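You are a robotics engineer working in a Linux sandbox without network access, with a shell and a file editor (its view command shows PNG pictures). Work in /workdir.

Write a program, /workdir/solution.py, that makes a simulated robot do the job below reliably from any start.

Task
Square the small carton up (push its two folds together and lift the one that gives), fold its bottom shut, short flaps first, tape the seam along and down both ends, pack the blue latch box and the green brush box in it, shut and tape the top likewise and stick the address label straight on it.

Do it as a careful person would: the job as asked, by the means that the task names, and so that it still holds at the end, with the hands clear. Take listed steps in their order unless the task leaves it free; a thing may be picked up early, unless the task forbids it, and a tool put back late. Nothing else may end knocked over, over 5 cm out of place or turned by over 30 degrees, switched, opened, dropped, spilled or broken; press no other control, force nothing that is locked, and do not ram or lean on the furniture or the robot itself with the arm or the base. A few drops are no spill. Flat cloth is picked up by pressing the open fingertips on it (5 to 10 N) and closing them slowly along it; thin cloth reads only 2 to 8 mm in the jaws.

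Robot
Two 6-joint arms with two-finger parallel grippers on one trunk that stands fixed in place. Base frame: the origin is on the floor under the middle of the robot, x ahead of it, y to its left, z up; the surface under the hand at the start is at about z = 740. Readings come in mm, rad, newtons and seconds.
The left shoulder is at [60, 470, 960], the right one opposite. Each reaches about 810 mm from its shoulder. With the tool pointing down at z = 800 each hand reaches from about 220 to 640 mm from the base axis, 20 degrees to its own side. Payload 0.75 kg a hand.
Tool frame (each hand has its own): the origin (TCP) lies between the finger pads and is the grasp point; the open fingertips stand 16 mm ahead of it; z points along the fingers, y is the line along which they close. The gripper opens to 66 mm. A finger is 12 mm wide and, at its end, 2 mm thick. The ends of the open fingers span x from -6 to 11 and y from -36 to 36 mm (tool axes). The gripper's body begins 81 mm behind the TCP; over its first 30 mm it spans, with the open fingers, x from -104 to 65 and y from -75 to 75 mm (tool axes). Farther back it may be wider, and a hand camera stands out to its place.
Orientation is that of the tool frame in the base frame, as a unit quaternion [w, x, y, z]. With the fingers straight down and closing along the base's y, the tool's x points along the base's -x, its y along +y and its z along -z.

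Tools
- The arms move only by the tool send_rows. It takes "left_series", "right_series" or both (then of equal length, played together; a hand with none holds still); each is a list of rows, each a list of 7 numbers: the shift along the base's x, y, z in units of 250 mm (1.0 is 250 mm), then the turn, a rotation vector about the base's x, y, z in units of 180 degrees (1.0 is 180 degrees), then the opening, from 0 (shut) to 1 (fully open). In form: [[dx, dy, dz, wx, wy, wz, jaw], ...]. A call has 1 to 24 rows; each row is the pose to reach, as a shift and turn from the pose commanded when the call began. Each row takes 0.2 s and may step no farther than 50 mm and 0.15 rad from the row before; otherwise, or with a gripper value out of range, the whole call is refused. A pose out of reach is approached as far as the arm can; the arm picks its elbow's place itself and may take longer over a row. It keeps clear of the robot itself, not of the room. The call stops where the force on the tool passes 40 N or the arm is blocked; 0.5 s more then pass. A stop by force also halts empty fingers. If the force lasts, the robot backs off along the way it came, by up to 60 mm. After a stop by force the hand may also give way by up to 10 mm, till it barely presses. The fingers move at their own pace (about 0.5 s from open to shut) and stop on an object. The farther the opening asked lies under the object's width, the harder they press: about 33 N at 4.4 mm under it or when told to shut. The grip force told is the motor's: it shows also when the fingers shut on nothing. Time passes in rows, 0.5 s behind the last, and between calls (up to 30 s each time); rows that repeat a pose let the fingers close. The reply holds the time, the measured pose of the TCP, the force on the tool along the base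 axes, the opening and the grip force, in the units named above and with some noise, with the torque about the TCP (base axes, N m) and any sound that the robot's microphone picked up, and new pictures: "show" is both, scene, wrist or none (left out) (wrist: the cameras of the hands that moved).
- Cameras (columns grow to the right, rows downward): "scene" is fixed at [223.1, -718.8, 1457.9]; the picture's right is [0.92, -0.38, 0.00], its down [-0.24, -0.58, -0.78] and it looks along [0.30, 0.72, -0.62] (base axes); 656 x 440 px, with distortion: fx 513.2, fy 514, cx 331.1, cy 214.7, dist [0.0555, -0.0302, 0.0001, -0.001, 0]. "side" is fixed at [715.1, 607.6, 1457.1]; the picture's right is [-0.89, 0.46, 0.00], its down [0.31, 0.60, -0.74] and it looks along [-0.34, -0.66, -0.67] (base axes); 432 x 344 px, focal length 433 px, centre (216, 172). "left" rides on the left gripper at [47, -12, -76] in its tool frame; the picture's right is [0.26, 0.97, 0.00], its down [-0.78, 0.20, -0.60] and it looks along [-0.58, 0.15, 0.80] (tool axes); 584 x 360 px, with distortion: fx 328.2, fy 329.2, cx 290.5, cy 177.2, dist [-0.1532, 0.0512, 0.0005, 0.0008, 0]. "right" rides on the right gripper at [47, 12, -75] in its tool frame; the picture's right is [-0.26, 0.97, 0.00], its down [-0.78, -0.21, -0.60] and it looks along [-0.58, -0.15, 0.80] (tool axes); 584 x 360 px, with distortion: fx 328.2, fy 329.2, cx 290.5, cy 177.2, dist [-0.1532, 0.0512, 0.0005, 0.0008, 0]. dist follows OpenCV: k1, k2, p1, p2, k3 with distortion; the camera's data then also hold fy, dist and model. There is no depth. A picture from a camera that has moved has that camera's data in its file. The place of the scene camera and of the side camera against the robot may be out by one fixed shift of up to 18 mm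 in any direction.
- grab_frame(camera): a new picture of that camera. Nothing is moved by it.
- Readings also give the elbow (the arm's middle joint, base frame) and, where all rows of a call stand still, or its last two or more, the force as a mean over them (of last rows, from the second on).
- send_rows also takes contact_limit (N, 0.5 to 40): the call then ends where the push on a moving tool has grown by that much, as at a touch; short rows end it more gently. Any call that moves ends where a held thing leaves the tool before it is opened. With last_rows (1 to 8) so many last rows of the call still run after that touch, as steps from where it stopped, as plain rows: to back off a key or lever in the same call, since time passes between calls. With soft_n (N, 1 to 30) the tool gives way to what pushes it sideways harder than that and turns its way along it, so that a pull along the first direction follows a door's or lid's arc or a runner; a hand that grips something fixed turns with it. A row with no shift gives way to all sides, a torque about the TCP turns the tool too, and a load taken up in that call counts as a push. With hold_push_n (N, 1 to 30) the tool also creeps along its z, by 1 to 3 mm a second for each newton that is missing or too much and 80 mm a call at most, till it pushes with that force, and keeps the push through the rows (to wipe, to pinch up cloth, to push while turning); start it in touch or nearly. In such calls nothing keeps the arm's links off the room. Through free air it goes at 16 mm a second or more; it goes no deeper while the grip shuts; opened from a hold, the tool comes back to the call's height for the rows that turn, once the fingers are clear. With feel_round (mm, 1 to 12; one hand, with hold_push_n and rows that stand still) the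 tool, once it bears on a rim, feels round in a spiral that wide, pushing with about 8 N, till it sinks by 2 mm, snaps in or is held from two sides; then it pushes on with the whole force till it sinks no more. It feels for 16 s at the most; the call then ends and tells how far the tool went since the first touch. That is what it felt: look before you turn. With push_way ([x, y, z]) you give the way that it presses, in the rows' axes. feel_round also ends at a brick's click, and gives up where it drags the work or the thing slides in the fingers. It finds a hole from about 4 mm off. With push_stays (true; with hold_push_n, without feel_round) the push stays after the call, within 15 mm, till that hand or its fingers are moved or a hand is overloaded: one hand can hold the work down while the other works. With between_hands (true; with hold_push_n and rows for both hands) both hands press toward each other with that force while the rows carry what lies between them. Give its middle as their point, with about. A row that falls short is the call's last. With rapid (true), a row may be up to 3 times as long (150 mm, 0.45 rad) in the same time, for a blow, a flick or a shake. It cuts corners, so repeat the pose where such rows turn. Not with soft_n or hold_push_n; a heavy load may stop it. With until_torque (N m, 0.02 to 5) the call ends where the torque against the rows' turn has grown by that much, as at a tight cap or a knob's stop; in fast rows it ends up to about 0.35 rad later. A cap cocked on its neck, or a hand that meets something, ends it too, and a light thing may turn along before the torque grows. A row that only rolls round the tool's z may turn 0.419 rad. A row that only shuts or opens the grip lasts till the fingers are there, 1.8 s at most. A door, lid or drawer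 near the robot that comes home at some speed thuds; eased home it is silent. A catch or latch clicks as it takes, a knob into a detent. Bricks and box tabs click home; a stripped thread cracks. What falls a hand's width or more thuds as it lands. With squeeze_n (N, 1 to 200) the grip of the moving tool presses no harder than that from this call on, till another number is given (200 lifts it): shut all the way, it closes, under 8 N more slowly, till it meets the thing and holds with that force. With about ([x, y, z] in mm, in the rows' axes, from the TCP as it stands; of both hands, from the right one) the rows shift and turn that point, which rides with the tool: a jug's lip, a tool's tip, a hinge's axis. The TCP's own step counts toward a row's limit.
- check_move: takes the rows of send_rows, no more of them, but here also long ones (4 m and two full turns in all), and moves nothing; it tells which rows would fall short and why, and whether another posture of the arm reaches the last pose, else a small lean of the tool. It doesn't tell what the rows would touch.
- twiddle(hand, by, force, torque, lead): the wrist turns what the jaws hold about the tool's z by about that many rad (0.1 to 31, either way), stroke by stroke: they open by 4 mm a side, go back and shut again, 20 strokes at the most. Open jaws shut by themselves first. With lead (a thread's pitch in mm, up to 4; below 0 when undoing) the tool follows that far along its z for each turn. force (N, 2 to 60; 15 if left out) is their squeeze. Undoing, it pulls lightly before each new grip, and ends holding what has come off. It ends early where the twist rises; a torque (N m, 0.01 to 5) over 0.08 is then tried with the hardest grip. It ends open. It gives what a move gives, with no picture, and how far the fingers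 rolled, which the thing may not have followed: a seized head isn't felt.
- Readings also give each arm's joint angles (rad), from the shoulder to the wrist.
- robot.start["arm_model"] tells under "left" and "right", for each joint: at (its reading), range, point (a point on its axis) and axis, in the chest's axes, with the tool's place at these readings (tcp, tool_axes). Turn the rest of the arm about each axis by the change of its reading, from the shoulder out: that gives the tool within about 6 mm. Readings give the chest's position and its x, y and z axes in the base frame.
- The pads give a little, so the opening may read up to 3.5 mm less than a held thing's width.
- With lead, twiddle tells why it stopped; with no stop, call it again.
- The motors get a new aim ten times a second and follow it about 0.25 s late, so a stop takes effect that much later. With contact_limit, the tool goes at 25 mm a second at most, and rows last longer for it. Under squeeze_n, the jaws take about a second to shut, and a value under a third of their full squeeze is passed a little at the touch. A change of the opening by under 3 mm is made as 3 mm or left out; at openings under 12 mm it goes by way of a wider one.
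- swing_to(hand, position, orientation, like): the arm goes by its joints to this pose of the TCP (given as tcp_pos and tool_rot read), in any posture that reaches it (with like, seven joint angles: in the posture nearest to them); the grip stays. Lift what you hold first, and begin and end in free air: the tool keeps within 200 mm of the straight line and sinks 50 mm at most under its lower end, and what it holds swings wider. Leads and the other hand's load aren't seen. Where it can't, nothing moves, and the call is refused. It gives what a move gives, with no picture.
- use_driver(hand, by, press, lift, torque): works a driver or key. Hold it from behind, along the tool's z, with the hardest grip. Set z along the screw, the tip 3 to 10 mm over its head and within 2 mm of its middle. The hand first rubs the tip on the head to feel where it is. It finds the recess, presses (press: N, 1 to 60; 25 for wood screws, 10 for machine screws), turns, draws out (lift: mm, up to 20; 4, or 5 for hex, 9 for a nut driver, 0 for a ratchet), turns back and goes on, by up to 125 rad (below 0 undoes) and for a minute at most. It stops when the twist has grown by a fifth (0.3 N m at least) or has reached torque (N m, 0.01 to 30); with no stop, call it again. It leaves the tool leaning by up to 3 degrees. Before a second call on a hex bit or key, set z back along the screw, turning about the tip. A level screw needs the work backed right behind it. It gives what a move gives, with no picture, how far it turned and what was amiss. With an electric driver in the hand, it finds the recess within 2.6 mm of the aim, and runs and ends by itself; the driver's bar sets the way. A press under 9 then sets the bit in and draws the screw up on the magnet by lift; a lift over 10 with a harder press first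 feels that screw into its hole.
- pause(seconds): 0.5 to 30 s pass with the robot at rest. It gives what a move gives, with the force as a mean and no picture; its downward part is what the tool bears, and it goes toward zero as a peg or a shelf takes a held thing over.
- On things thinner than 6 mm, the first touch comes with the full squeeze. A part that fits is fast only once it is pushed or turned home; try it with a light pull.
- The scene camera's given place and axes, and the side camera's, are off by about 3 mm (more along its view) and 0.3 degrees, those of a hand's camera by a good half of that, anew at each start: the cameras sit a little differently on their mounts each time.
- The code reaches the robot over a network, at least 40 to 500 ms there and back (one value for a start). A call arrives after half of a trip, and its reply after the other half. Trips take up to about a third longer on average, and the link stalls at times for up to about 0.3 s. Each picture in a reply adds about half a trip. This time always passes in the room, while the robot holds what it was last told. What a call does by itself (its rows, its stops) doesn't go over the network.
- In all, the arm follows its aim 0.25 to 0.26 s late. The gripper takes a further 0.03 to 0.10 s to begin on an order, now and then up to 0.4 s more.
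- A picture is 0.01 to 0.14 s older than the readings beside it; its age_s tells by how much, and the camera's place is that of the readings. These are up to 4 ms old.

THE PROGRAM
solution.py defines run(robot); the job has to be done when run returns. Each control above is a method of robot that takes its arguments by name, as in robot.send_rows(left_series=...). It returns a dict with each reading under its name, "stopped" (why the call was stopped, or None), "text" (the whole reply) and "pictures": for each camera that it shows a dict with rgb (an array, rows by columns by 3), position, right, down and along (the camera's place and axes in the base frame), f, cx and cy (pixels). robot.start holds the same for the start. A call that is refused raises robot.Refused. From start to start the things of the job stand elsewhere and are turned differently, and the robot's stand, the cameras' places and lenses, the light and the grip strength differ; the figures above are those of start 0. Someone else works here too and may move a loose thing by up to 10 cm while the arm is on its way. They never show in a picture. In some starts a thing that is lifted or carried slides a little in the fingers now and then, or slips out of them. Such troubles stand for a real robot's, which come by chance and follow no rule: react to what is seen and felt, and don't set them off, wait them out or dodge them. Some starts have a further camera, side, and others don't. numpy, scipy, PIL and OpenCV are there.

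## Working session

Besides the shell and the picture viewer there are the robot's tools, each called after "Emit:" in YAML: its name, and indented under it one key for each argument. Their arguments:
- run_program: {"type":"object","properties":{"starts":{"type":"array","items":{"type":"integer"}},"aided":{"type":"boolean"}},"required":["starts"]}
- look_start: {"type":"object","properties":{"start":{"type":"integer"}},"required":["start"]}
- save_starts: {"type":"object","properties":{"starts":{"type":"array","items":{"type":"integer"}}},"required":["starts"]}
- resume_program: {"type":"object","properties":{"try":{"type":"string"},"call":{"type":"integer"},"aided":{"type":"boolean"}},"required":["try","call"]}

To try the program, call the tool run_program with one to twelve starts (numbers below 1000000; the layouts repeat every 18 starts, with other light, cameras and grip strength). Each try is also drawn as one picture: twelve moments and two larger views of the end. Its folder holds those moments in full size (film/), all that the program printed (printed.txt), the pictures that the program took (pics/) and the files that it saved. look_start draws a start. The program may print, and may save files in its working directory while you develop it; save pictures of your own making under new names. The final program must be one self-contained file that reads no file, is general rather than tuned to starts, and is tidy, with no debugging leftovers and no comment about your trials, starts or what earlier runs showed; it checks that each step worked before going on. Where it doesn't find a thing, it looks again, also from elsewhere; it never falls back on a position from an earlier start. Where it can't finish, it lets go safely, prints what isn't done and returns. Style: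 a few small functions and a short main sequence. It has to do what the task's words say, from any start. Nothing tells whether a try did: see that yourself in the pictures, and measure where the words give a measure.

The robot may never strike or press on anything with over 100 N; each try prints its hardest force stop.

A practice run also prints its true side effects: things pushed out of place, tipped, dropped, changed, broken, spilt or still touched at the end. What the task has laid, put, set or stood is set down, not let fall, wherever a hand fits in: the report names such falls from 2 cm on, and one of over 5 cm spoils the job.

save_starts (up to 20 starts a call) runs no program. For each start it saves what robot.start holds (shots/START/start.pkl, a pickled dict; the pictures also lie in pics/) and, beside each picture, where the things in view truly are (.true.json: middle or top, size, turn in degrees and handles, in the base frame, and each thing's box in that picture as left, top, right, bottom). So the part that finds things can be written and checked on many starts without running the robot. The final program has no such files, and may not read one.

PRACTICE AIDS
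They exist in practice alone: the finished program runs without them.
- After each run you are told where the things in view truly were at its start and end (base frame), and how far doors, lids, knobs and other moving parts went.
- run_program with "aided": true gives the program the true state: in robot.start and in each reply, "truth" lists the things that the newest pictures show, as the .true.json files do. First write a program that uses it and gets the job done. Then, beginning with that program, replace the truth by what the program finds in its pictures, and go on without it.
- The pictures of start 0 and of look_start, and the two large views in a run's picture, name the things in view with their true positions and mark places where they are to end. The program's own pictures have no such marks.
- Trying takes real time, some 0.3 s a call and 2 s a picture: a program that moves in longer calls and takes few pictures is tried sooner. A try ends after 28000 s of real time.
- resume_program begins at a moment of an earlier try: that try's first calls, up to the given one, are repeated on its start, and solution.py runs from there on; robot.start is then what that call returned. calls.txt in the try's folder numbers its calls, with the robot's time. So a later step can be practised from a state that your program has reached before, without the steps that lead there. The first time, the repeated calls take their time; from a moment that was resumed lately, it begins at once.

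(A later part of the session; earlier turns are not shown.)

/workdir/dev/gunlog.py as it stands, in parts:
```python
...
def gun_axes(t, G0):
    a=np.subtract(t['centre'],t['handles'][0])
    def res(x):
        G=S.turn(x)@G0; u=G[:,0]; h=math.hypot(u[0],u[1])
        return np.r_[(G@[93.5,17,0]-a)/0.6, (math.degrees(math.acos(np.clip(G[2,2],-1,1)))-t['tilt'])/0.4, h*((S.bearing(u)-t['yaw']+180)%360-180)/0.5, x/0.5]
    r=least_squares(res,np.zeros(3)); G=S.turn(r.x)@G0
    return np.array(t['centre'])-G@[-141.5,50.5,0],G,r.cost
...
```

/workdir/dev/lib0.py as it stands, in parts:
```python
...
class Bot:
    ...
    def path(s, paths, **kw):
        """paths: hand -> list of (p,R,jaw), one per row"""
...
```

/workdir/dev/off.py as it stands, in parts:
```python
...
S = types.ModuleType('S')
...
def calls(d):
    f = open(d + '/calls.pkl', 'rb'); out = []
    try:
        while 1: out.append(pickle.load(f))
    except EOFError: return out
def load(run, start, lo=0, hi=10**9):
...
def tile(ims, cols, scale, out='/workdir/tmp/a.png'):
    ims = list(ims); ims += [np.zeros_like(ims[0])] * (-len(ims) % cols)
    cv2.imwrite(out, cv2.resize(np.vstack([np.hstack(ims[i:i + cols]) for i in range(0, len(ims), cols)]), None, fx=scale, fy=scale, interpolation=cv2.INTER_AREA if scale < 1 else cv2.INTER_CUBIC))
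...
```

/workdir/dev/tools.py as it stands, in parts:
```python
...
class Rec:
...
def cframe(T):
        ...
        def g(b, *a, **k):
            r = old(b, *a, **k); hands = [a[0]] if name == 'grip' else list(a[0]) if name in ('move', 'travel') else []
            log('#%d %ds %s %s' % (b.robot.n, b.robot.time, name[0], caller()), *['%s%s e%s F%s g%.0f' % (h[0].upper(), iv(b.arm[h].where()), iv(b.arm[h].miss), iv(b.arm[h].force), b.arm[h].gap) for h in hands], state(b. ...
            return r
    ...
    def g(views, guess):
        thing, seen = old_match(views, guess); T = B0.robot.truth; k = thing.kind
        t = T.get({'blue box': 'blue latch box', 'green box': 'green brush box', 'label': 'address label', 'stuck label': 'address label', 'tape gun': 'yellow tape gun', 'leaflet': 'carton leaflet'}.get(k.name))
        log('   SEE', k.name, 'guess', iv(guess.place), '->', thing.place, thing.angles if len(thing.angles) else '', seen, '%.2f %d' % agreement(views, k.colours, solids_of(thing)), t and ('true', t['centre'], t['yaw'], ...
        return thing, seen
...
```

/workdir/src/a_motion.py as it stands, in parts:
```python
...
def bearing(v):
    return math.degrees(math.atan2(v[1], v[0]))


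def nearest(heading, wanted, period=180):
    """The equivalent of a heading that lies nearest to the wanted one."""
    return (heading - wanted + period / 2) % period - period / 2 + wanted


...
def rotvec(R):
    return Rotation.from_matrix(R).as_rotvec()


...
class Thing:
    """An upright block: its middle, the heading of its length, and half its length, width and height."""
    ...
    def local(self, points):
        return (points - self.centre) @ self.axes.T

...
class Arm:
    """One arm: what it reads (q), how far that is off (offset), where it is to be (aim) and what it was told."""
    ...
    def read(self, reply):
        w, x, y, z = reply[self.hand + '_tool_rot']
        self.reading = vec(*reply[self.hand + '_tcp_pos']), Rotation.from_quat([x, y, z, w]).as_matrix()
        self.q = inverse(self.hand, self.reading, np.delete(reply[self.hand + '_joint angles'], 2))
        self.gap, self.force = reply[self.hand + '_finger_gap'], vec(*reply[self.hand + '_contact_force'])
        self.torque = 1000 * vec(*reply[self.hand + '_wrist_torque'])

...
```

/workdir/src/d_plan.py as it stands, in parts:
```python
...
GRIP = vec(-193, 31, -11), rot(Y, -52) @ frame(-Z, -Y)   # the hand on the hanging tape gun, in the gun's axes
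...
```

Emit:
run_program:
  starts: [37,38,39,40,42,43,46,50]
  aided: true

```text
start 37: the program ran to its end; ended at 1702 s after 666 calls; force stops 0; side effects: none; picture: runs/054_start37/film.png
truly, at the start (base frame, mm): small carton middle [438.0, -84.0, 742.0], turned -119.0 degrees; blue latch box middle [360.0, 152.0, 760.0], turned 55.0 degrees; small carton inside top [399.0, -62.0, 818.0], turned -119.0 degrees; green brush box middle [539.0, 93.0, 756.0], turned 82.0 degrees; address label middle [484.0, 229.0, 815.0], turned -72.0 degrees; label feeder middle [509.0, 237.0, 777.0], turned -72.0 degrees; small carton back bottom flap middle [288.0, -172.0, 751.0], turned to 0.0 degrees (shut 90.0, open 0.0); small carton back wall middle [366.0, -215.0, 751.0], turned to 178.0 degrees (shut 90.0, open 0.0); small carton right bottom flap middle [275.0, -205.0, 744.0], turned to -0.0 degrees (shut 90.0, open 0.0); small carton right wall middle [349.0, -246.0, 744.0], turned to 2.0 degrees (shut 90.0, open 0.0); small carton front bottom flap middle [361.0, -41.0, 742.0], turned to 0.0 degrees (shut 90.0, open 0.0); small carton left bottom flap middle [381.0, -12.0, 748.0], turned to 0.0 degrees (shut 90.0, open 0.0); small carton left wall middle [455.0, -53.0, 748.0], turned to 2.0 degrees (shut 90.0, open 0.0); small carton back top flap middle [444.0, -258.0, 751.0], turned to 0.0 degrees (shut 90.0, open 0.0); small carton right top flap middle [423.0, -287.0, 744.0], turned to -0.0 degrees (shut 90.0, open 0.0); small carton front top flap middle [516.0, -127.0, 742.0], turned to 0.0 degrees (shut 90.0, open 0.0)
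truly, at the end (base frame, mm): small carton middle [325.0, -155.0, 792.0], turned 133.0 degrees; blue latch box middle [404.0, -77.0, 767.0], turned 44.0 degrees; small carton inside top [381.0, -103.0, 748.0], turned 133.0 degrees; green brush box middle [353.0, -125.0, 763.0], turned 43.0 degrees; address label middle [408.0, -77.0, 845.0], turned -136.0 degrees; small carton front top flap middle [353.0, -129.0, 843.0], turned to 90.1 degrees (shut 90.0, open 0.0); small carton left top flap middle [428.0, -155.0, 835.0], turned to 95.8 degrees (shut 90.0, open 0.0); small carton left wall middle [456.0, -181.0, 792.0], turned to 87.5 degrees (shut 90.0, open 0.0); label feeder middle [509.0, 237.0, 777.0], turned -72.0 degrees; yellow tape gun middle [477.0, -521.0, 769.0], turned -6.0 degrees; small carton back top flap middle [405.0, -71.0, 843.0], turned to 90.3 degrees (shut 90.0, open 0.0); small carton left bottom flap middle [428.0, -155.0, 745.0], turned to 89.7 degrees (shut 90.0, open 0.0); small carton front bottom flap middle [353.0, -129.0, 742.0], turned to 90.0 degrees (shut 90.0, open 0.0); small carton right top flap middle [329.0, -45.0, 836.0], turned to 94.5 degrees (shut 90.0, open 0.0); small carton back wall middle [432.0, -45.0, 792.0], turned to 92.5 degrees (shut 90.0, open 0.0); small carton right wall middle [302.0, -19.0, 792.0], turned to 87.5 degrees (shut 90.0, open 0.0)
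truly, parts that move: small carton back bottom flap turns from 90 (shut) to 0 (open) degrees: 0 at the start, -67.9 to 90.5 on the way, 90 at the end; small carton back wall turns from 90 (shut) to 0 (open) degrees: 178 at the start, 45 to 178 on the way, 92.5 at the end; small carton right bottom flap turns from 90 (shut) to 0 (open) degrees: -0 at the start, -3.9 to 164.9 on the way, 89.7 at the end; small carton right wall turns from 90 (shut) to 0 (open) degrees: 2 at the start, 2 to 135 on the way, 87.5 at the end; small carton front bottom flap turns from 90 (shut) to 0 (open) degrees: 0 at the start, -66.7 to 90.5 on the way, 90 at the end; small carton left bottom flap turns from 90 (shut) to 0 (open) degrees: 0 at the start, 0 to 164.8 on the way, 89.7 at the end; small carton left wall turns from 90 (shut) to 0 (open) degrees: 2 at the start, 2 to 135 on the way, 87.5 at the end; small carton back top flap turns from 90 (shut) to 0 (open) degrees: 0 at the start, -66.1 to 90.4 on the way, 90.3 at the end
solution.py:1722: UserWarning: Optimal rotation is not uniquely or poorly defined for the given sets of vectors.
  R = Rotation.align_vectors(P - P.mean(0), A - A.mean(0))[0].as_matrix()

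start 38: the program ran to its end; ended at 667 s after 230 calls; force stops 0; side effects: none; picture: runs/054_start38/film.png
truly, at the start (base frame, mm): small carton middle [437.0, -281.0, 742.0], turned -90.0 degrees; blue latch box middle [279.0, -82.0, 760.0], turned -36.0 degrees; small carton inside top [393.0, -281.0, 818.0], turned -90.0 degrees; green brush box middle [351.0, 115.0, 756.0], turned 119.0 degrees; address label middle [537.0, -43.0, 815.0], turned -59.0 degrees; small carton front bottom flap middle [349.0, -281.0, 742.0], turned to 0.0 degrees (shut 90.0, open 0.0); small carton left bottom flap middle [352.0, -246.0, 748.0], turned to 0.0 degrees (shut 90.0, open 0.0); small carton back bottom flap middle [349.0, -431.0, 751.0], turned to 0.0 degrees (shut 90.0, open 0.0); small carton left wall middle [437.0, -246.0, 748.0], turned to 2.0 degrees (shut 90.0, open 0.0); small carton back wall middle [438.0, -431.0, 751.0], turned to 178.0 degrees (shut 90.0, open 0.0); small carton right wall middle [438.0, -466.0, 744.0], turned to 2.0 degrees (shut 90.0, open 0.0); label feeder middle [559.0, -30.0, 777.0], turned -59.0 degrees; small carton left top flap middle [522.0, -245.0, 748.0], turned to 0.0 degrees (shut 90.0, open 0.0); small carton front top flap middle [526.0, -280.0, 742.0], turned to 0.0 degrees (shut 90.0, open 0.0); small carton back top flap middle [527.0, -430.0, 751.0], turned to 0.0 degrees (shut 90.0, open 0.0)
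truly, at the end (base frame, mm): small carton middle [355.0, -165.0, 742.0], turned -82.0 degrees; blue latch box middle [478.0, 127.0, 760.0], turned -30.0 degrees; small carton inside top [311.0, -171.0, 818.0], turned -82.0 degrees; green brush box middle [389.0, 172.0, 756.0], turned 89.0 degrees; address label middle [537.0, -43.0, 815.0], turned -59.0 degrees; small carton back bottom flap middle [284.0, -295.0, 838.0], turned to 0.0 degrees (shut 90.0, open 0.0); small carton back wall middle [372.0, -282.0, 838.0], turned to 142.2 degrees (shut 90.0, open 0.0); small carton right bottom flap middle [295.0, -346.0, 788.0], turned to -0.0 degrees (shut 90.0, open 0.0); small carton right wall middle [379.0, -334.0, 788.0], turned to 37.8 degrees (shut 90.0, open 0.0); small carton back top flap middle [460.0, -270.0, 838.0], turned to 0.0 degrees (shut 90.0, open 0.0); small carton right top flap middle [463.0, -322.0, 788.0], turned to 0.0 degrees (shut 90.0, open 0.0); small carton left bottom flap middle [264.0, -126.0, 791.0], turned to 0.0 degrees (shut 90.0, open 0.0); small carton front bottom flap middle [267.0, -178.0, 742.0], turned to 0.1 degrees (shut 90.0, open 0.0); small carton left wall middle [348.0, -114.0, 791.0], turned to 37.8 degrees (shut 90.0, open 0.0); small carton left top flap middle [432.0, -102.0, 791.0], turned to 0.0 degrees (shut 90.0, open 0.0); small carton front top flap middle [443.0, -153.0, 742.0], turned to 0.1 degrees (shut 90.0, open 0.0)
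truly, parts that move: small carton front bottom flap turns from 90 (shut) to 0 (open) degrees: 0 at the start, 0 to 0.1 on the way, 0.1 at the end; small carton left bottom flap turns from 90 (shut) to 0 (open) degrees: 0 at the start, 0 to 0 on the way, 0 at the end; small carton back bottom flap turns from 90 (shut) to 0 (open) degrees: 0 at the start, 0 to 0 on the way, 0 at the end; small carton left wall turns from 90 (shut) to 0 (open) degrees: 2 at the start, 2 to 90.7 on the way, 37.8 at the end; small carton back wall turns from 90 (shut) to 0 (open) degrees: 178 at the start, 89.3 to 178 on the way, 142.2 at the end; small carton right wall turns from 90 (shut) to 0 (open) degrees: 2 at the start, 2 to 90.7 on the way, 37.8 at the end; small carton left top flap turns from 90 (shut) to 0 (open) degrees: 0 at the start, 0 to 0 on the way, 0 at the end; small carton front top flap turns from 90 (shut) to 0 (open) degrees: 0 at the start, 0 to 0.1 on the way, 0.1 at the end

start 39: the program ran to its end; ended at 1152 s after 461 calls; force stops 4, the hardest at 41 N; side effects: spares carton is still touched; picture: runs/054_start39/film.png
truly, at the start (base frame, mm): small carton middle [392.0, -154.0, 742.0], turned -72.0 degrees; blue latch box middle [308.0, 186.0, 760.0], turned 28.0 degrees; small carton inside top [350.0, -168.0, 818.0], turned -72.0 degrees; green brush box middle [290.0, 360.0, 756.0], turned -15.0 degrees; address label middle [469.0, 243.0, 815.0], turned -83.0 degrees; small carton left bottom flap middle [301.0, -148.0, 748.0], turned to 0.0 degrees (shut 90.0, open 0.0); label feeder middle [495.0, 246.0, 777.0], turned -83.0 degrees; small carton front bottom flap middle [308.0, -182.0, 742.0], turned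 to 0.0 degrees (shut 90.0, open 0.0); small carton left wall middle [381.0, -121.0, 748.0], turned to 2.0 degrees (shut 90.0, open 0.0); small carton left top flap middle [462.0, -94.0, 748.0], turned to 0.0 degrees (shut 90.0, open 0.0); small carton back bottom flap middle [355.0, -324.0, 751.0], turned to 0.0 degrees (shut 90.0, open 0.0); small carton front top flap middle [477.0, -126.0, 742.0], turned to 0.0 degrees (shut 90.0, open 0.0); small carton back wall middle [440.0, -296.0, 751.0], turned to 178.0 degrees (shut 90.0, open 0.0); small carton back top flap middle [524.0, -268.0, 751.0], turned to 0.0 degrees (shut 90.0, open 0.0)
truly, at the end (base frame, mm): small carton middle [259.0, -62.0, 793.0], turned 140.0 degrees; blue latch box middle [279.0, 64.0, 767.0], turned 50.0 degrees; small carton inside top [309.0, -3.0, 748.0], turned 140.0 degrees; green brush box middle [231.0, 11.0, 763.0], turned 53.0 degrees; address label middle [469.0, 243.0, 815.0], turned -83.0 degrees; small carton back top flap middle [367.0, 77.0, 874.0], turned to -34.8 degrees (shut 90.0, open 0.0); small carton front top flap middle [245.0, -79.0, 874.0], turned to -35.5 degrees (shut 90.0, open 0.0); label feeder middle [495.0, 246.0, 777.0], turned -83.0 degrees; yellow tape gun middle [474.0, -499.0, 769.0], turned 3.0 degrees; small carton left top flap middle [392.0, -73.0, 877.0], turned to -0.1 degrees (shut 90.0, open 0.0); small carton right top flap middle [232.0, 62.0, 875.0], turned to 22.0 degrees (shut 90.0, open 0.0); small carton right wall middle [220.0, 71.0, 793.0], turned to 87.4 degrees (shut 90.0, open 0.0); small carton left wall middle [392.0, -73.0, 793.0], turned to 87.4 degrees (shut 90.0, open 0.0); small carton back wall middle [353.0,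 60.0, 792.0], turned to 92.6 degrees (shut 90.0, open 0.0); small carton right bottom flap middle [251.0, 47.0, 746.0], turned to 89.7 degrees (shut 90.0, open 0.0); small carton left bottom flap middle [362.0, -50.0, 746.0], turned to 89.8 degrees (shut 90.0, open 0.0)
truly, parts that move: small carton left bottom flap turns from 90 (shut) to 0 (open) degrees: 0 at the start, 0 to 163.6 on the way, 89.8 at the end; small carton front bottom flap turns from 90 (shut) to 0 (open) degrees: 0 at the start, -67.9 to 90.4 on the way, 90 at the end; small carton left wall turns from 90 (shut) to 0 (open) degrees: 2 at the start, 2 to 135 on the way, 87.4 at the end; small carton left top flap turns from 90 (shut) to 0 (open) degrees: 0 at the start, -0.1 to 0 on the way, -0.1 at the end; small carton back bottom flap turns from 90 (shut) to 0 (open) degrees: 0 at the start, -68.2 to 90.4 on the way, 89.9 at the end; small carton front top flap turns from 90 (shut) to 0 (open) degrees: 0 at the start, -66.9 to 2.1 on the way, -35.5 at the end; small carton back wall turns from 90 (shut) to 0 (open) degrees: 178 at the start, 45 to 178 on the way, 92.6 at the end; small carton back top flap turns from 90 (shut) to 0 (open) degrees: 0 at the start, -66.3 to 2.3 on the way, -34.8 at the end

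start 40: the program ran to its end; ended at 1718 s after 699 calls; force stops 0; side effects: none; picture: runs/054_start40/film.png
truly, at the start (base frame, mm): blue latch box middle [407.0, -2.0, 760.0], turned 99.0 degrees; small carton inside top [512.0, -216.0, 818.0], turned -115.0 degrees; green brush box middle [372.0, 112.0, 756.0], turned 62.0 degrees; address label middle [562.0, 138.0, 815.0], turned -95.0 degrees; small carton back bottom flap middle [409.0, -333.0, 751.0], turned to 0.0 degrees (shut 90.0, open 0.0); small carton right bottom flap middle [398.0, -367.0, 744.0], turned to -0.0 degrees (shut 90.0, open 0.0); small carton front bottom flap middle [472.0, -197.0, 742.0], turned to 0.0 degrees (shut 90.0, open 0.0); label feeder middle [588.0, 136.0, 777.0], turned -95.0 degrees; small carton left bottom flap middle [490.0, -167.0, 748.0], turned to 0.0 degrees (shut 90.0, open 0.0); small carton back wall middle [490.0, -371.0, 751.0], turned to 178.0 degrees (shut 90.0, open 0.0); small carton right wall middle [475.0, -403.0, 744.0], turned to 2.0 degrees (shut 90.0, open 0.0); small carton left wall middle [567.0, -203.0, 748.0], turned to 2.0 degrees (shut 90.0, open 0.0); small carton back top flap middle [570.0, -408.0, 751.0], turned to 0.0 degrees (shut 90.0, open 0.0); small carton right top flap middle [552.0, -438.0, 744.0], turned to -0.0 degrees (shut 90.0, open 0.0); small carton front top flap middle [633.0, -272.0, 742.0], turned to 0.0 degrees (shut 90.0, open 0.0); small carton left top flap middle [645.0, -239.0, 748.0], turned to 0.0 degrees (shut 90.0, open 0.0)
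truly, at the end (base frame, mm): small carton middle [337.0, -166.0, 793.0], turned 132.0 degrees; blue latch box middle [420.0, -86.0, 767.0], turned 40.0 degrees; small carton inside top [394.0, -114.0, 748.0], turned 132.0 degrees; green brush box middle [366.0, -136.0, 763.0], turned 41.0 degrees; address label middle [422.0, -91.0, 845.0], turned -137.0 degrees; small carton front top flap middle [366.0, -140.0, 843.0], turned to 90.2 degrees (shut 90.0, open 0.0); small carton left top flap middle [441.0, -168.0, 837.0], turned to 93.6 degrees (shut 90.0, open 0.0); small carton left wall middle [468.0, -195.0, 792.0], turned to 87.7 degrees (shut 90.0, open 0.0); small carton back top flap middle [419.0, -84.0, 843.0], turned to 90.3 degrees (shut 90.0, open 0.0); small carton front bottom flap middle [366.0, -140.0, 742.0], turned to 89.9 degrees (shut 90.0, open 0.0); small carton left bottom flap middle [441.0, -168.0, 746.0], turned to 89.7 degrees (shut 90.0, open 0.0); small carton right wall middle [317.0, -29.0, 792.0], turned to 87.7 degrees (shut 90.0, open 0.0); small carton back wall middle [447.0, -58.0, 792.0], turned to 92.3 degrees (shut 90.0, open 0.0); small carton back bottom flap middle [419.0, -84.0, 742.0], turned to 89.9 degrees (shut 90.0, open 0.0); yellow tape gun middle [523.0, -640.0, 769.0], turned 20.0 degrees; label feeder middle [588.0, 136.0, 777.0], turned -95.0 degrees
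truly, parts that move: small carton back bottom flap turns from 90 (shut) to 0 (open) degrees: 0 at the start, -68.1 to 90.4 on the way, 89.9 at the end; small carton right bottom flap turns from 90 (shut) to 0 (open) degrees: -0 at the start, -5 to 163 on the way, 89.7 at the end; small carton front bottom flap turns from 90 (shut) to 0 (open) degrees: 0 at the start, -67.4 to 90.4 on the way, 89.9 at the end; small carton left bottom flap turns from 90 (shut) to 0 (open) degrees: 0 at the start, 0 to 164.9 on the way, 89.7 at the end; small carton back wall turns from 90 (shut) to 0 (open) degrees: 178 at the start, 45 to 178 on the way, 92.3 at the end; small carton right wall turns from 90 (shut) to 0 (open) degrees: 2 at the start, 2 to 135 on the way, 87.7 at the end; small carton left wall turns from 90 (shut) to 0 (open) degrees: 2 at the start, 2 to 135 on the way, 87.7 at the end; small carton back top flap turns from 90 (shut) to 0 (open) degrees: 0 at the start, -66.6 to 90.4 on the way, 90.3 at the end

start 42: the program ran to its end; ended at 1632 s after 682 calls; force stops 0; side effects: none; picture: runs/054_start42/film.png
truly, at the start (base frame, mm): small carton middle [375.0, -117.0, 742.0], turned -64.0 degrees; blue latch box middle [442.0, 82.0, 760.0], turned -79.0 degrees; small carton inside top [334.0, -136.0, 818.0], turned -64.0 degrees; green brush box middle [310.0, 111.0, 756.0], turned 170.0 degrees; address label middle [581.0, 147.0, 815.0], turned -83.0 degrees; small carton left bottom flap middle [283.0, -122.0, 748.0], turned to 0.0 degrees (shut 90.0, open 0.0); small carton left wall middle [359.0, -85.0, 748.0], turned to 2.0 degrees (shut 90.0, open 0.0); small carton front bottom flap middle [295.0, -155.0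, 742.0], turned to 0.0 degrees (shut 90.0, open 0.0); small carton left top flap middle [436.0, -48.0, 748.0], turned to 0.0 degrees (shut 90.0, open 0.0); small carton front top flap middle [454.0, -78.0, 742.0], turned to 0.0 degrees (shut 90.0, open 0.0); small carton back bottom flap middle [360.0, -290.0, 751.0], turned to 0.0 degrees (shut 90.0, open 0.0); small carton back wall middle [440.0, -251.0, 751.0], turned to 178.0 degrees (shut 90.0, open 0.0); small carton right bottom flap middle [379.0, -320.0, 744.0], turned to -0.0 degrees (shut 90.0, open 0.0); small carton back top flap middle [520.0, -212.0, 751.0], turned to 0.0 degrees (shut 90.0, open 0.0); label feeder middle [607.0, 150.0, 777.0], turned -83.0 degrees
truly, at the end (base frame, mm): small carton middle [302.0, -157.0, 792.0], turned 134.0 degrees; blue latch box middle [381.0, -79.0, 767.0], turned 41.0 degrees; small carton inside top [357.0, -104.0, 748.0], turned 134.0 degrees; green brush box middle [328.0, -123.0, 763.0], turned -137.0 degrees; address label middle [581.0, 147.0, 815.0], turned -83.0 degrees; small carton front top flap middle [329.0, -131.0, 843.0], turned to 90.3 degrees (shut 90.0, open 0.0); small carton left top flap middle [405.0, -156.0, 835.0], turned to 96.2 degrees (shut 90.0, open 0.0); small carton left wall middle [433.0, -182.0, 792.0], turned to 87.8 degrees (shut 90.0, open 0.0); small carton back top flap middle [381.0, -73.0, 843.0], turned to 90.4 degrees (shut 90.0, open 0.0); yellow tape gun middle [471.0, -554.0, 769.0], turned 17.0 degrees; small carton left bottom flap middle [405.0, -156.0, 745.0], turned to 89.7 degrees (shut 90.0, open 0.0); small carton front bottom flap middle [329.0, -131.0, 742.0], turned to 90.0 degrees (shut 90.0, open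 0.0); small carton right top flap middle [305.0, -48.0, 836.0], turned to 94.0 degrees (shut 90.0, open 0.0); small carton back wall middle [408.0, -47.0, 792.0], turned to 92.2 degrees (shut 90.0, open 0.0); small carton back bottom flap middle [381.0, -73.0, 742.0], turned to 90.0 degrees (shut 90.0, open 0.0); small carton right wall middle [278.0, -21.0, 792.0], turned to 87.8 degrees (shut 90.0, open 0.0)
truly, parts that move: small carton left bottom flap turns from 90 (shut) to 0 (open) degrees: 0 at the start, 0 to 164.2 on the way, 89.7 at the end; small carton left wall turns from 90 (shut) to 0 (open) degrees: 2 at the start, 2 to 135 on the way, 87.8 at the end; small carton front bottom flap turns from 90 (shut) to 0 (open) degrees: 0 at the start, -65.3 to 90.5 on the way, 90 at the end; small carton left top flap turns from 90 (shut) to 0 (open) degrees: 0 at the start, 0 to 164.7 on the way, 96.2 at the end; small carton front top flap turns from 90 (shut) to 0 (open) degrees: 0 at the start, -68.3 to 90.5 on the way, 90.3 at the end; small carton back bottom flap turns from 90 (shut) to 0 (open) degrees: 0 at the start, -68.1 to 90.5 on the way, 90 at the end; small carton back wall turns from 90 (shut) to 0 (open) degrees: 178 at the start, 45 to 178 on the way, 92.2 at the end; small carton right bottom flap turns from 90 (shut) to 0 (open) degrees: -0 at the start, -5.3 to 160.4 on the way, 89.7 at the end
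solution.py:1722: UserWarning: Optimal rotation is not uniquely or poorly defined for the given sets of vectors.
  R = Rotation.align_vectors(P - P.mean(0), A - A.mean(0))[0].as_matrix()

start 43: the program ran to its end; ended at 1285 s after 464 calls; force stops 0; side effects: none; picture: runs/054_start43/film.png
truly, at the start (base frame, mm): small carton middle [344.0, -228.0, 742.0], turned -85.0 degrees; blue latch box middle [321.0, -30.0, 760.0], turned 138.0 degrees; small carton inside top [300.0, -232.0, 818.0], turned -85.0 degrees; green brush box middle [317.0, 107.0, 756.0], turned 147.0 degrees; address label middle [446.0, 72.0, 815.0], turned -103.0 degrees; label feeder middle [472.0, 67.0, 777.0], turned -103.0 degrees; small carton back top flap middle [445.0, -370.0, 751.0], turned to 0.0 degrees (shut 90.0, open 0.0); small carton back wall middle [356.0, -377.0, 751.0], turned to 178.0 degrees (shut 90.0, open 0.0); small carton front top flap middle [433.0, -221.0, 742.0], turned to 0.0 degrees (shut 90.0, open 0.0); small carton left top flap middle [426.0, -186.0, 748.0], turned to 0.0 degrees (shut 90.0, open 0.0); small carton left wall middle [341.0, -193.0, 748.0], turned to 2.0 degrees (shut 90.0, open 0.0); small carton back bottom flap middle [268.0, -385.0, 751.0], turned to 0.0 degrees (shut 90.0, open 0.0); carton leaflet middle [714.0, -306.0, 873.0], turned -85.0 degrees; small carton front bottom flap middle [256.0, -235.0, 742.0], turned to 0.0 degrees (shut 90.0, open 0.0); small carton left bottom flap middle [257.0, -200.0, 748.0], turned to 0.0 degrees (shut 90.0, open 0.0); yellow tape gun middle [404.0, -572.0, 769.0], turned 28.0 degrees
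truly, at the end (base frame, mm): small carton middle [360.0, -69.0, 866.0], turned 144.0 degrees; blue latch box middle [374.0, 169.0, 760.0], turned 150.0 degrees; small carton inside top [315.0, -131.0, 911.0], turned 144.0 degrees; green brush box middle [255.0, 154.0, 756.0], turned 150.0 degrees; address label middle [446.0, 72.0, 815.0], turned -103.0 degrees; small carton back bottom flap middle [288.0, -159.0, 917.0], turned to 90.1 degrees (shut 90.0, open 0.0); small carton left bottom flap middle [373.0, -172.0, 909.0], turned to 95.7 degrees (shut 90.0, open 0.0); small carton back wall middle [265.0, -190.0, 866.0], turned to 92.3 degrees (shut 90.0, open 0.0); small carton left wall middle [403.0, -195.0, 866.0], turned to 87.7 degrees (shut 90.0, open 0.0); small carton front bottom flap middle [338.0, -100.0, 917.0], turned to 90.4 degrees (shut 90.0, open 0.0); small carton back top flap middle [266.0, -189.0, 778.0], turned to 1.3 degrees (shut 90.0, open 0.0); small carton right bottom flap middle [252.0, -87.0, 912.0], turned to 92.4 degrees (shut 90.0, open 0.0); small carton left top flap middle [403.0, -195.0, 782.0], turned to 0.0 degrees (shut 90.0, open 0.0); small carton right wall middle [222.0, -64.0, 866.0], turned to 87.7 degrees (shut 90.0, open 0.0); yellow tape gun middle [455.0, -580.0, 769.0], turned 19.0 degrees; small carton front top flap middle [360.0, -69.0, 778.0], turned to 1.0 degrees (shut 90.0, open 0.0)
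truly, parts that move: small carton back top flap turns from 90 (shut) to 0 (open) degrees: 0 at the start, -1.7 to 3.6 on the way, 1.3 at the end; small carton back wall turns from 90 (shut) to 0 (open) degrees: 178 at the start, 45 to 178 on the way, 92.3 at the end; small carton front top flap turns from 90 (shut) to 0 (open) degrees: 0 at the start, -0.1 to 2.1 on the way, 1 at the end; small carton left top flap turns from 90 (shut) to 0 (open) degrees: 0 at the start, 0 to 0 on the way, 0 at the end; small carton left wall turns from 90 (shut) to 0 (open) degrees: 2 at the start, 2 to 135 on the way, 87.7 at the end; small carton back bottom flap turns from 90 (shut) to 0 (open) degrees: 0 at the start, -68.9 to 90.4 on the way, 90.1 at the end; small carton front bottom flap turns from 90 (shut) to 0 (open) degrees: 0 at the start, -64.6 to 90.5 on the way, 90.4 at the end; small carton left bottom flap turns from 90 (shut) to 0 (open) degrees: 0 at the start, 0 to 165.5 on the way, 95.7 at the end

start 46: the program ran to its end; ended at 1330 s after 517 calls; force stops 0; side effects: none; picture: runs/054_start46/film.png
truly, at the start (base frame, mm): small carton middle [513.0, -249.0, 742.0], turned -102.0 degrees; blue latch box middle [389.0, -13.0, 760.0], turned -90.0 degrees; small carton inside top [469.0, -239.0, 818.0], turned -102.0 degrees; green brush box middle [334.0, 149.0, 756.0], turned -67.0 degrees; address label middle [535.0, 50.0, 815.0], turned -120.0 degrees; small carton back wall middle [481.0, -395.0, 751.0], turned to 178.0 degrees (shut 90.0, open 0.0); small carton back bottom flap middle [394.0, -376.0, 751.0], turned to 0.0 degrees (shut 90.0, open 0.0); small carton back top flap middle [568.0, -414.0, 751.0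], turned to 0.0 degrees (shut 90.0, open 0.0); small carton front bottom flap middle [426.0, -230.0, 742.0], turned to 0.0 degrees (shut 90.0, open 0.0); small carton left bottom flap middle [437.0, -196.0, 748.0], turned to 0.0 degrees (shut 90.0, open 0.0); small carton left wall middle [520.0, -214.0, 748.0], turned to 2.0 degrees (shut 90.0, open 0.0); small carton front top flap middle [599.0, -267.0, 742.0], turned to 0.0 degrees (shut 90.0, open 0.0); small carton left top flap middle [603.0, -232.0, 748.0], turned to 0.0 degrees (shut 90.0, open 0.0); label feeder middle [558.0, 37.0, 777.0], turned -120.0 degrees; carton leaflet middle [767.0, -304.0, 873.0], turned -105.0 degrees; yellow tape gun middle [584.0, -654.0, 769.0], turned -11.0 degrees
truly, at the end (base frame, mm): small carton middle [442.0, -48.0, 866.0], turned 142.0 degrees; blue latch box middle [502.0, 161.0, 760.0], turned -90.0 degrees; small carton inside top [395.0, -109.0, 911.0], turned 142.0 degrees; green brush box middle [331.0, 214.0, 756.0], turned -60.0 degrees; address label middle [535.0, 50.0, 815.0], turned -120.0 degrees; small carton back wall middle [343.0, -166.0, 866.0], turned to 92.4 degrees (shut 90.0, open 0.0); small carton back bottom flap middle [366.0, -136.0, 917.0], turned to 90.3 degrees (shut 90.0, open 0.0); small carton left bottom flap middle [452.0, -151.0, 911.0], turned to 94.0 degrees (shut 90.0, open 0.0); small carton left wall middle [481.0, -176.0, 866.0], turned to 87.6 degrees (shut 90.0, open 0.0); small carton back top flap middle [343.0, -166.0, 778.0], turned to 0.6 degrees (shut 90.0, open 0.0); small carton right bottom flap middle [333.0, -63.0, 911.0], turned to 93.3 degrees (shut 90.0, open 0.0); small carton front bottom flap middle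 [418.0, -79.0, 917.0], turned to 90.4 degrees (shut 90.0, open 0.0); small carton left top flap middle [481.0, -176.0, 782.0], turned to 0.0 degrees (shut 90.0, open 0.0); small carton right wall middle [304.0, -39.0, 866.0], turned to 87.6 degrees (shut 90.0, open 0.0); small carton right top flap middle [304.0, -38.0, 782.0], turned to -0.0 degrees (shut 90.0, open 0.0); small carton front top flap middle [442.0, -48.0, 778.0], turned to -0.7 degrees (shut 90.0, open 0.0)
truly, parts that move: small carton back wall turns from 90 (shut) to 0 (open) degrees: 178 at the start, 45 to 178 on the way, 92.4 at the end; small carton back bottom flap turns from 90 (shut) to 0 (open) degrees: 0 at the start, -68.6 to 90.4 on the way, 90.3 at the end; small carton back top flap turns from 90 (shut) to 0 (open) degrees: 0 at the start, -0.7 to 3.9 on the way, 0.6 at the end; small carton front bottom flap turns from 90 (shut) to 0 (open) degrees: 0 at the start, -67.1 to 90.4 on the way, 90.4 at the end; small carton left bottom flap turns from 90 (shut) to 0 (open) degrees: 0 at the start, 0 to 164.6 on the way, 94 at the end; small carton left wall turns from 90 (shut) to 0 (open) degrees: 2 at the start, 2 to 135 on the way, 87.6 at the end; small carton front top flap turns from 90 (shut) to 0 (open) degrees: 0 at the start, -2.3 to 1.8 on the way, -0.7 at the end; small carton left top flap turns from 90 (shut) to 0 (open) degrees: 0 at the start, 0 to 0 on the way, 0 at the end

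start 50: the program ran to its end; ended at 1438 s after 570 calls; force stops 5, the hardest at 53 N; side effects: none; picture: runs/054_start50/film.png
truly, at the start (base frame, mm): small carton middle [407.0, -192.0, 742.0], turned -63.0 degrees; blue latch box middle [315.0, 27.0, 760.0], turned -166.0 degrees; small carton inside top [367.0, -213.0, 818.0], turned -63.0 degrees; green brush box middle [440.0, 23.0, 756.0], turned -16.0 degrees; address label middle [573.0, 47.0, 815.0], turned -113.0 degrees; small carton back wall middle [475.0, -325.0, 751.0], turned to 178.0 degrees (shut 90.0, open 0.0); small carton left wall middle [391.0, -161.0, 748.0], turned to 2.0 degrees (shut 90.0, open 0.0); small carton back bottom flap middle [396.0, -366.0, 751.0], turned to 0.0 degrees (shut 90.0, open 0.0); small carton front bottom flap middle [328.0, -233.0, 742.0], turned to 0.0 degrees (shut 90.0, open 0.0); small carton left bottom flap middle [315.0, -200.0, 748.0], turned to 0.0 degrees (shut 90.0, open 0.0); small carton back top flap middle [554.0, -285.0, 751.0], turned to 0.0 degrees (shut 90.0, open 0.0); small carton front top flap middle [486.0, -151.0, 742.0], turned to 0.0 degrees (shut 90.0, open 0.0); small carton left top flap middle [466.0, -122.0, 748.0], turned to 0.0 degrees (shut 90.0, open 0.0); label feeder middle [597.0, 37.0, 777.0], turned -113.0 degrees; yellow tape gun middle [520.0, -548.0, 769.0], turned 21.0 degrees
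truly, at the end (base frame, mm): small carton middle [390.0, -4.0, 866.0], turned 143.0 degrees; blue latch box middle [395.0, 198.0, 760.0], turned -150.0 degrees; small carton inside top [344.0, -65.0, 911.0], turned 143.0 degrees; green brush box middle [528.0, 95.0, 756.0], turned -2.0 degrees; address label middle [621.0, 55.0, 815.0], turned -138.0 degrees; small carton back wall middle [293.0, -123.0, 866.0], turned to 92.6 degrees (shut 90.0, open 0.0); small carton back bottom flap middle [316.0, -92.0, 917.0], turned to 90.4 degrees (shut 90.0, open 0.0); small carton left bottom flap middle [401.0, -106.0, 909.0], turned to 96.6 degrees (shut 90.0, open 0.0); small carton left wall middle [431.0, -130.0, 866.0], turned to 87.4 degrees (shut 90.0, open 0.0); small carton back top flap middle [293.0, -122.0, 778.0], turned to 1.4 degrees (shut 90.0, open 0.0); small carton left top flap middle [431.0, -130.0, 782.0], turned to 0.0 degrees (shut 90.0, open 0.0); small carton front bottom flap middle [367.0, -34.0, 917.0], turned to 90.5 degrees (shut 90.0, open 0.0); small carton right bottom flap middle [281.0, -20.0, 912.0], turned to 92.3 degrees (shut 90.0, open 0.0); yellow tape gun middle [558.0, -549.0, 769.0], turned 22.0 degrees; small carton right wall middle [252.0, 4.0, 866.0], turned to 87.4 degrees (shut 90.0, open 0.0); small carton front top flap middle [390.0, -4.0, 778.0], turned to 0.4 degrees (shut 90.0, open 0.0)
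truly, parts that move: small carton back wall turns from 90 (shut) to 0 (open) degrees: 178 at the start, 45 to 178 on the way, 92.6 at the end; small carton left wall turns from 90 (shut) to 0 (open) degrees: 2 at the start, 2 to 135 on the way, 87.4 at the end; small carton back bottom flap turns from 90 (shut) to 0 (open) degrees: 0 at the start, -68.3 to 90.5 on the way, 90.4 at the end; small carton front bottom flap turns from 90 (shut) to 0 (open) degrees: 0 at the start, -67.5 to 90.5 on the way, 90.5 at the end; small carton left bottom flap turns from 90 (shut) to 0 (open) degrees: 0 at the start, 0 to 167.3 on the way, 96.6 at the end; small carton back top flap turns from 90 (shut) to 0 (open) degrees: 0 at the start, -0.6 to 3.8 on the way, 1.4 at the end; small carton front top flap turns from 90 (shut) to 0 (open) degrees: 0 at the start, -1.4 to 2.7 on the way, 0.4 at the end; small carton left top flap turns from 90 (shut) to 0 (open) degrees: 0 at the start, 0 to 0 on the way, 0 at the end
```

```bash
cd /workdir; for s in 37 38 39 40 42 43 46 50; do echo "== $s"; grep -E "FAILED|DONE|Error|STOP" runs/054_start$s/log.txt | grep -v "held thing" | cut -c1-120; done
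```

```text
== 37
FAILED tape the bottom : the tape does not stick
DONE
== 38
FAILED square the carton up : the carton does not stay square
FAILED square the carton up : the carton does not stay square
FAILED square the carton up : the carton does not stay square
== 39
FAILED pack the green box : the green box does not lie in its place in the carton
  #412 STOP row 13 (left hand): the force on the tool passed its limit at 41 N (the reading
  #415 STOP row 3 (left hand): the force on the tool passed its limit at 41 N (the readings
  #417 STOP row 4 (left hand): the force on the tool passed its limit at 40 N (the readings
FAILED pack the green box : the green box is not to be seen as it should be
  #443 STOP row 3 (left hand): the force on the tool passed its limit at 40 N (the readings
FAILED pack the green box : the green box is not to be seen as it should be
== 40
FAILED tape the top : the tape is not cut
DONE
== 42
FAILED fold the top shut : a short flap does not fold down
FAILED stick the label on : the label does not stay where it is seen
FAILED stick the label on : the label does not stay where it is seen
FAILED stick the label on : the label does not stay where it is seen
== 43
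FAILED tape the bottom : the tape does not stick
FAILED tape the bottom : the tape does not stick
FAILED tape the bottom : the tape does not run along the seam and down both ends
== 46
FAILED tape the bottom : the tape is not cut
FAILED tape the bottom : the tape is not cut
FAILED tape the bottom : the tape does not run along the seam and down both ends
== 50
  #95 STOP row 4 (left hand): the force on the tool passed its limit at 44 N (the readings
  #96 STOP row 5 (left hand): the force on the tool passed its limit at 44 N (the readings
  #97 STOP row 5 (left hand): the force on the tool passed its limit at 53 N (the readings
FAILED make room : an arm is blocked
  #127 STOP row 6 (left hand): the force on the tool passed its limit at 46 N (the readings
  #128 STOP row 5 (left hand): the force on the tool passed its limit at 40 N (the readings
FAILED make room : the green box has not got to its place
FAILED tape the bottom : the tape does not stick
FAILED tape the bottom : the tape does not run along the seam and down both ends
FAILED tape the bottom : the tape does not stick
```

View /workdir/runs/054_start37/film.png

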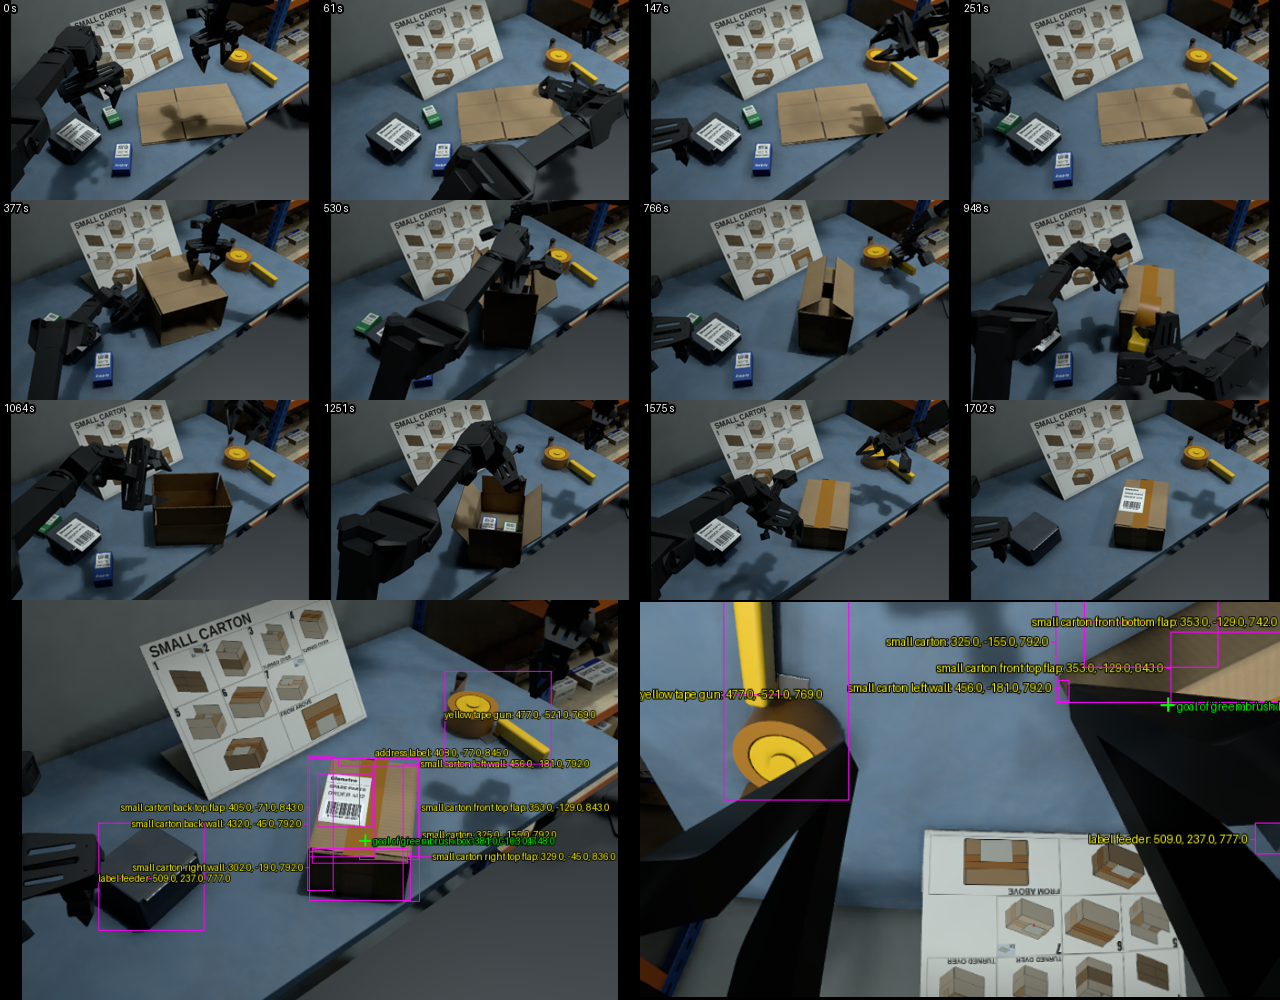

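```bash
cd /workdir; cat > tmp/g1.py <<'E'
import sys; sys.path.insert(0,'/workdir/dev')
from off import *
ims=[]
for start in (37,43):
    arms,views,T=load(54,start,200)
    vs=[v for v in views if v.who and v.who[-3] in('take_gun','hold_down','start_tape') and 'approach' not in v.who][:4]
    for v in vs[:3]: print(start,v.n,v.who[-4:],v.arm.hand); ims.append(np.uint8(255*(v.picture['rgb'][:,:,::-1]/255)**.7))
tile(ims,3,0.9)
E
python3 tmp/g1.py
```

```text
37 249 ['tape', 'take_gun', 'snap', 'f'] right
37 259 ['tape', 'hold_down', 'snap', 'f'] left
37 260 ['tape', 'hold_down', 'snap', 'f'] right
43 245 ['tape', 'take_gun', 'snap', 'f'] right
43 255 ['tape', 'hold_down', 'snap', 'f'] left
43 256 ['tape', 'hold_down', 'snap', 'f'] right
```

View /workdir/tmp/a.png

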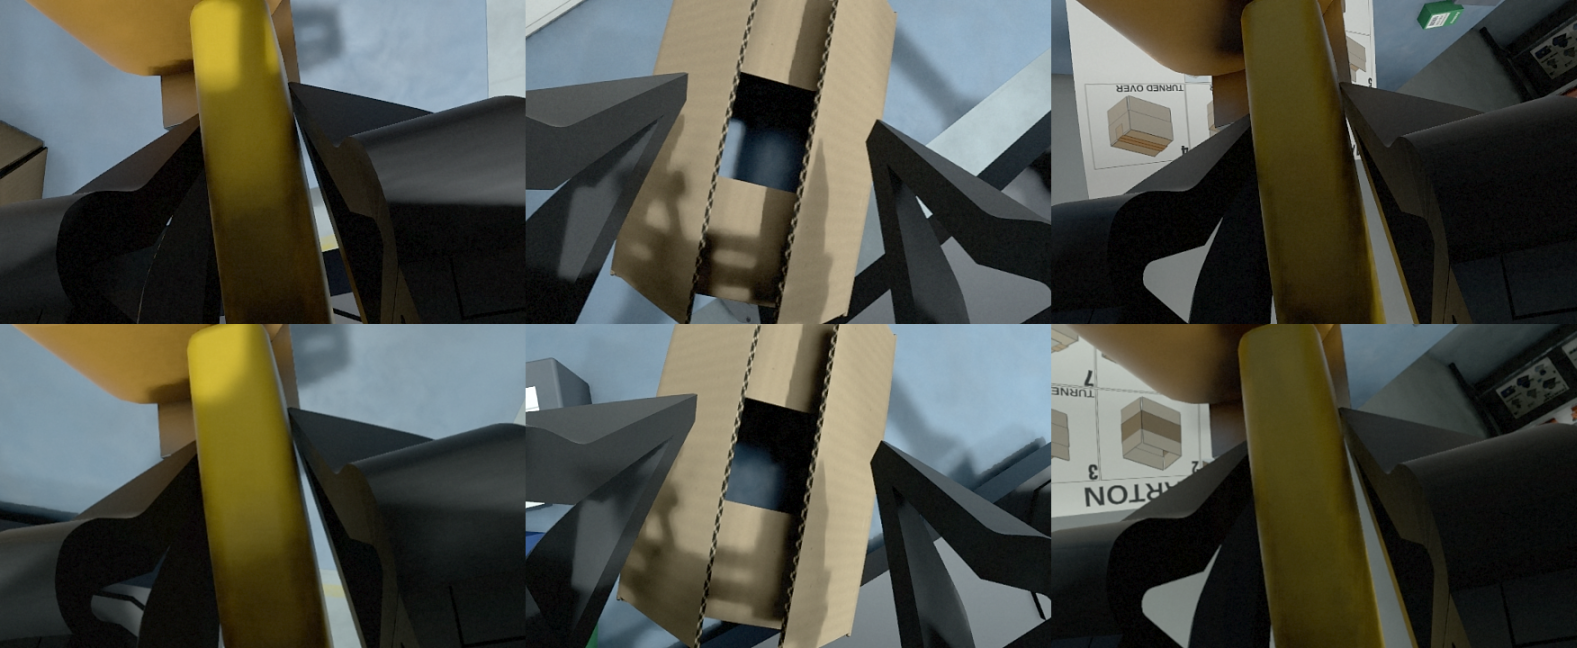

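```bash
cd /workdir; cat > tmp/g2.py <<'E'
import sys; sys.path.insert(0,'/workdir/dev')
from gunlog import *
# one line per taping attempt: in-grip pose at the start pose, true roller there and at the first push
for run,start in eval(sys.argv[1]):
    d='/workdir/runs/%03d_start%d'%(run,start); C=calls(d); T={}
    arm=S.Arm('right',pickle.load(open('/workdir/shots/%d/start.pkl'%(start%18),'rb'))); rows=[]; new=True; pick=''
    for n,k,r,x in C:
        T.update({t['name']:t for t in r.get('truth',[])})
        if not x or 'right_tcp_pos' not in r: continue
        who=[w[0] for w in x['who']]
        arm.read(r); arm.offset=x['cal']['right'][0]; p,R=arm.pose
        if 'take_gun' in who and 'grip' in who and k.get('squeeze_n')==14:
            t=T['yellow tape gun']; g=S.Thing(t['centre'],t['yaw']); l=g.local(p)*(1,-1,1)+(-141.5,50.5,0); pick='pick%s yaw%.0f F%.0f'%(l.round().astype(int),S.nearest(S.bearing(R[:,1]),t['yaw']-90)-t['yaw']+90,0); new=True
        if 'start_tape' in who and n=='send_rows' and new:
            t=T['yellow tape gun']; G0=R@S.GRIP[1].T; o,G,_=gun_axes(t,G0); c,Rc=S.cframe(T); cart=S.Thing(c,S.nearest(S.bearing(Rc[:,0]),135)); l=cart.local(o)-(0,0,S.TOP)
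            u,w=cart.axes@G[:,0],cart.axes@G[:,2]
            s='%d #%d %s | roller%s p%.0f axle yaw%.0f tilt%.0f rot%s tcp%s'%(start,x['n'],pick,l.round().astype(int),math.degrees(math.atan2(-u[2],-u[0])),math.degrees(math.asin(w[0])),math.degrees(math.asin(w[2])),np.degrees(S.rotvec(G0.T@G)).round().astype(int),(G.T@(p-o)).round().astype(int))
            if arm.gap>22.3 or l[0]>-135: print(last,'| push',l.round().astype(int),r['text'].partition('heard')[2].partition('\n')[0][2:12],'F%.0f'%r['right_gripper_force']); new=False
            last=s
E
python3 tmp/g2.py "[(54,s) for s in (37,39,40,42,43,46,50)]" 2>/dev/null | sed 's/  */ /g; s/\[ /[/g'
```

```text
37 #263 pick[-190 36 -5] yaw1 F0 | roller[-145 -6 -58] p110 axle yaw-3 tilt1 rot[0 -1 0] tcp[-197 33 -14] | push [-125 -8 -66] F22
37 #337 pick[-188 37 -3] yaw1 F0 | roller[-149 0 -58] p110 axle yaw-1 tilt1 rot[1 -1 1] tcp[-194 32 -12] | push [-127 -4 -64] F22
37 #562 pick[-191 37 -4] yaw0 F0 | roller[-147 -10 -60] p109 axle yaw-1 tilt1 rot[0 -1 1] tcp[-197 33 -13] | push [-126 -13 -67] rip F22
39 #244 pick[-186 40 -2] yaw-0 F0 | roller[-151 9 -51] p110 axle yaw-2 tilt-1 rot[0 1 0] tcp[-188 29 -11] | push [-126 10 -53] rip F33
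40 #269 pick[-180 35 -4] yaw0 F0 | roller[-147 10 -52] p110 axle yaw-2 tilt-2 rot[-1 2 1] tcp[-190 36 -9] | push [-126 10 -56] rip F33
40 #502 pick[-177 35 -3] yaw-0 F0 | roller[-146 9 -49] p110 axle yaw-0 tilt-2 rot[0 2 0] tcp[-187 35 -8] | push [-126 9 -54] rip F32
40 #595 pick[-174 35 -3] yaw0 F0 | roller[-149 10 -46] p110 axle yaw-0 tilt-2 rot[-1 2 0] tcp[-183 35 -8] | push [-127 9 -49] rip F34
42 #277 pick[-191 34 -5] yaw0 F0 | roller[-147 -7 -59] p110 axle yaw-2 tilt2 rot[-1 -2 0] tcp[-197 32 -11] | push [-126 -7 -65] F34
42 #514 pick[-192 34 -3] yaw0 F0 | roller[-146 0 -61] p110 axle yaw1 tilt1 rot[1 -1 0] tcp[-198 32 -8] | push [-126 -2 -65] rip F33
43 #261 pick[-189 33 -5] yaw-1 F0 | roller[-148 -9 -53] p110 axle yaw-0 tilt2 rot[0 -2 0] tcp[-194 37 -12] | push [-126 -12 -60] rip F22
43 #334 pick[-188 34 -5] yaw-1 F0 | roller[-145 -7 -60] p110 axle yaw1 tilt2 rot[0 -2 0] tcp[-200 36 -12] | push [-127 -14 -66] F22
43 #407 pick[-189 34 -5] yaw-1 F0 | roller[-147 -8 -56] p110 axle yaw-2 tilt1 rot[-2 -2 0] tcp[-196 37 -12] | push [-126 -10 -61] F22
46 #267 pick[-190 33 -5] yaw-1 F0 | roller[-149 5 -50] p110 axle yaw-1 tilt-1 rot[0 1 1] tcp[-187 30 1] | push [-126 4 -55] rip F34
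46 #363 pick[-190 33 -3] yaw-0 F0 | roller[-151 12 -49] p109 axle yaw-2 tilt-1 rot[0 1 1] tcp[-186 30 0] | push [-127 8 -53] rip F33
46 #457 pick[-189 33 -1] yaw-1 F0 | roller[-149 16 -53] p110 axle yaw-2 tilt-2 rot[0 2 1] tcp[-191 30 2] | push [-127 16 -59] rip F32
50 #355 pick[-184 34 -6] yaw-1 F0 | roller[-151 -11 -53] p110 axle yaw-4 tilt3 rot[-2 -4 1] tcp[-191 33 -14] | push [-127 -13 -54] rip F32
50 #432 pick[-183 35 -4] yaw-2 F0 | roller[-151 -7 -53] p110 axle yaw-2 tilt3 rot[0 -3 0] tcp[-191 33 -12] | push [-128 -8 -55] rip F33
50 #539 pick[-181 34 -6] yaw-0 F0 | roller[-152 -13 -51] p110 axle yaw-1 tilt4 rot[1 -3 0] tcp[-189 33 -13] | push [-126 -17 -57] F33
```

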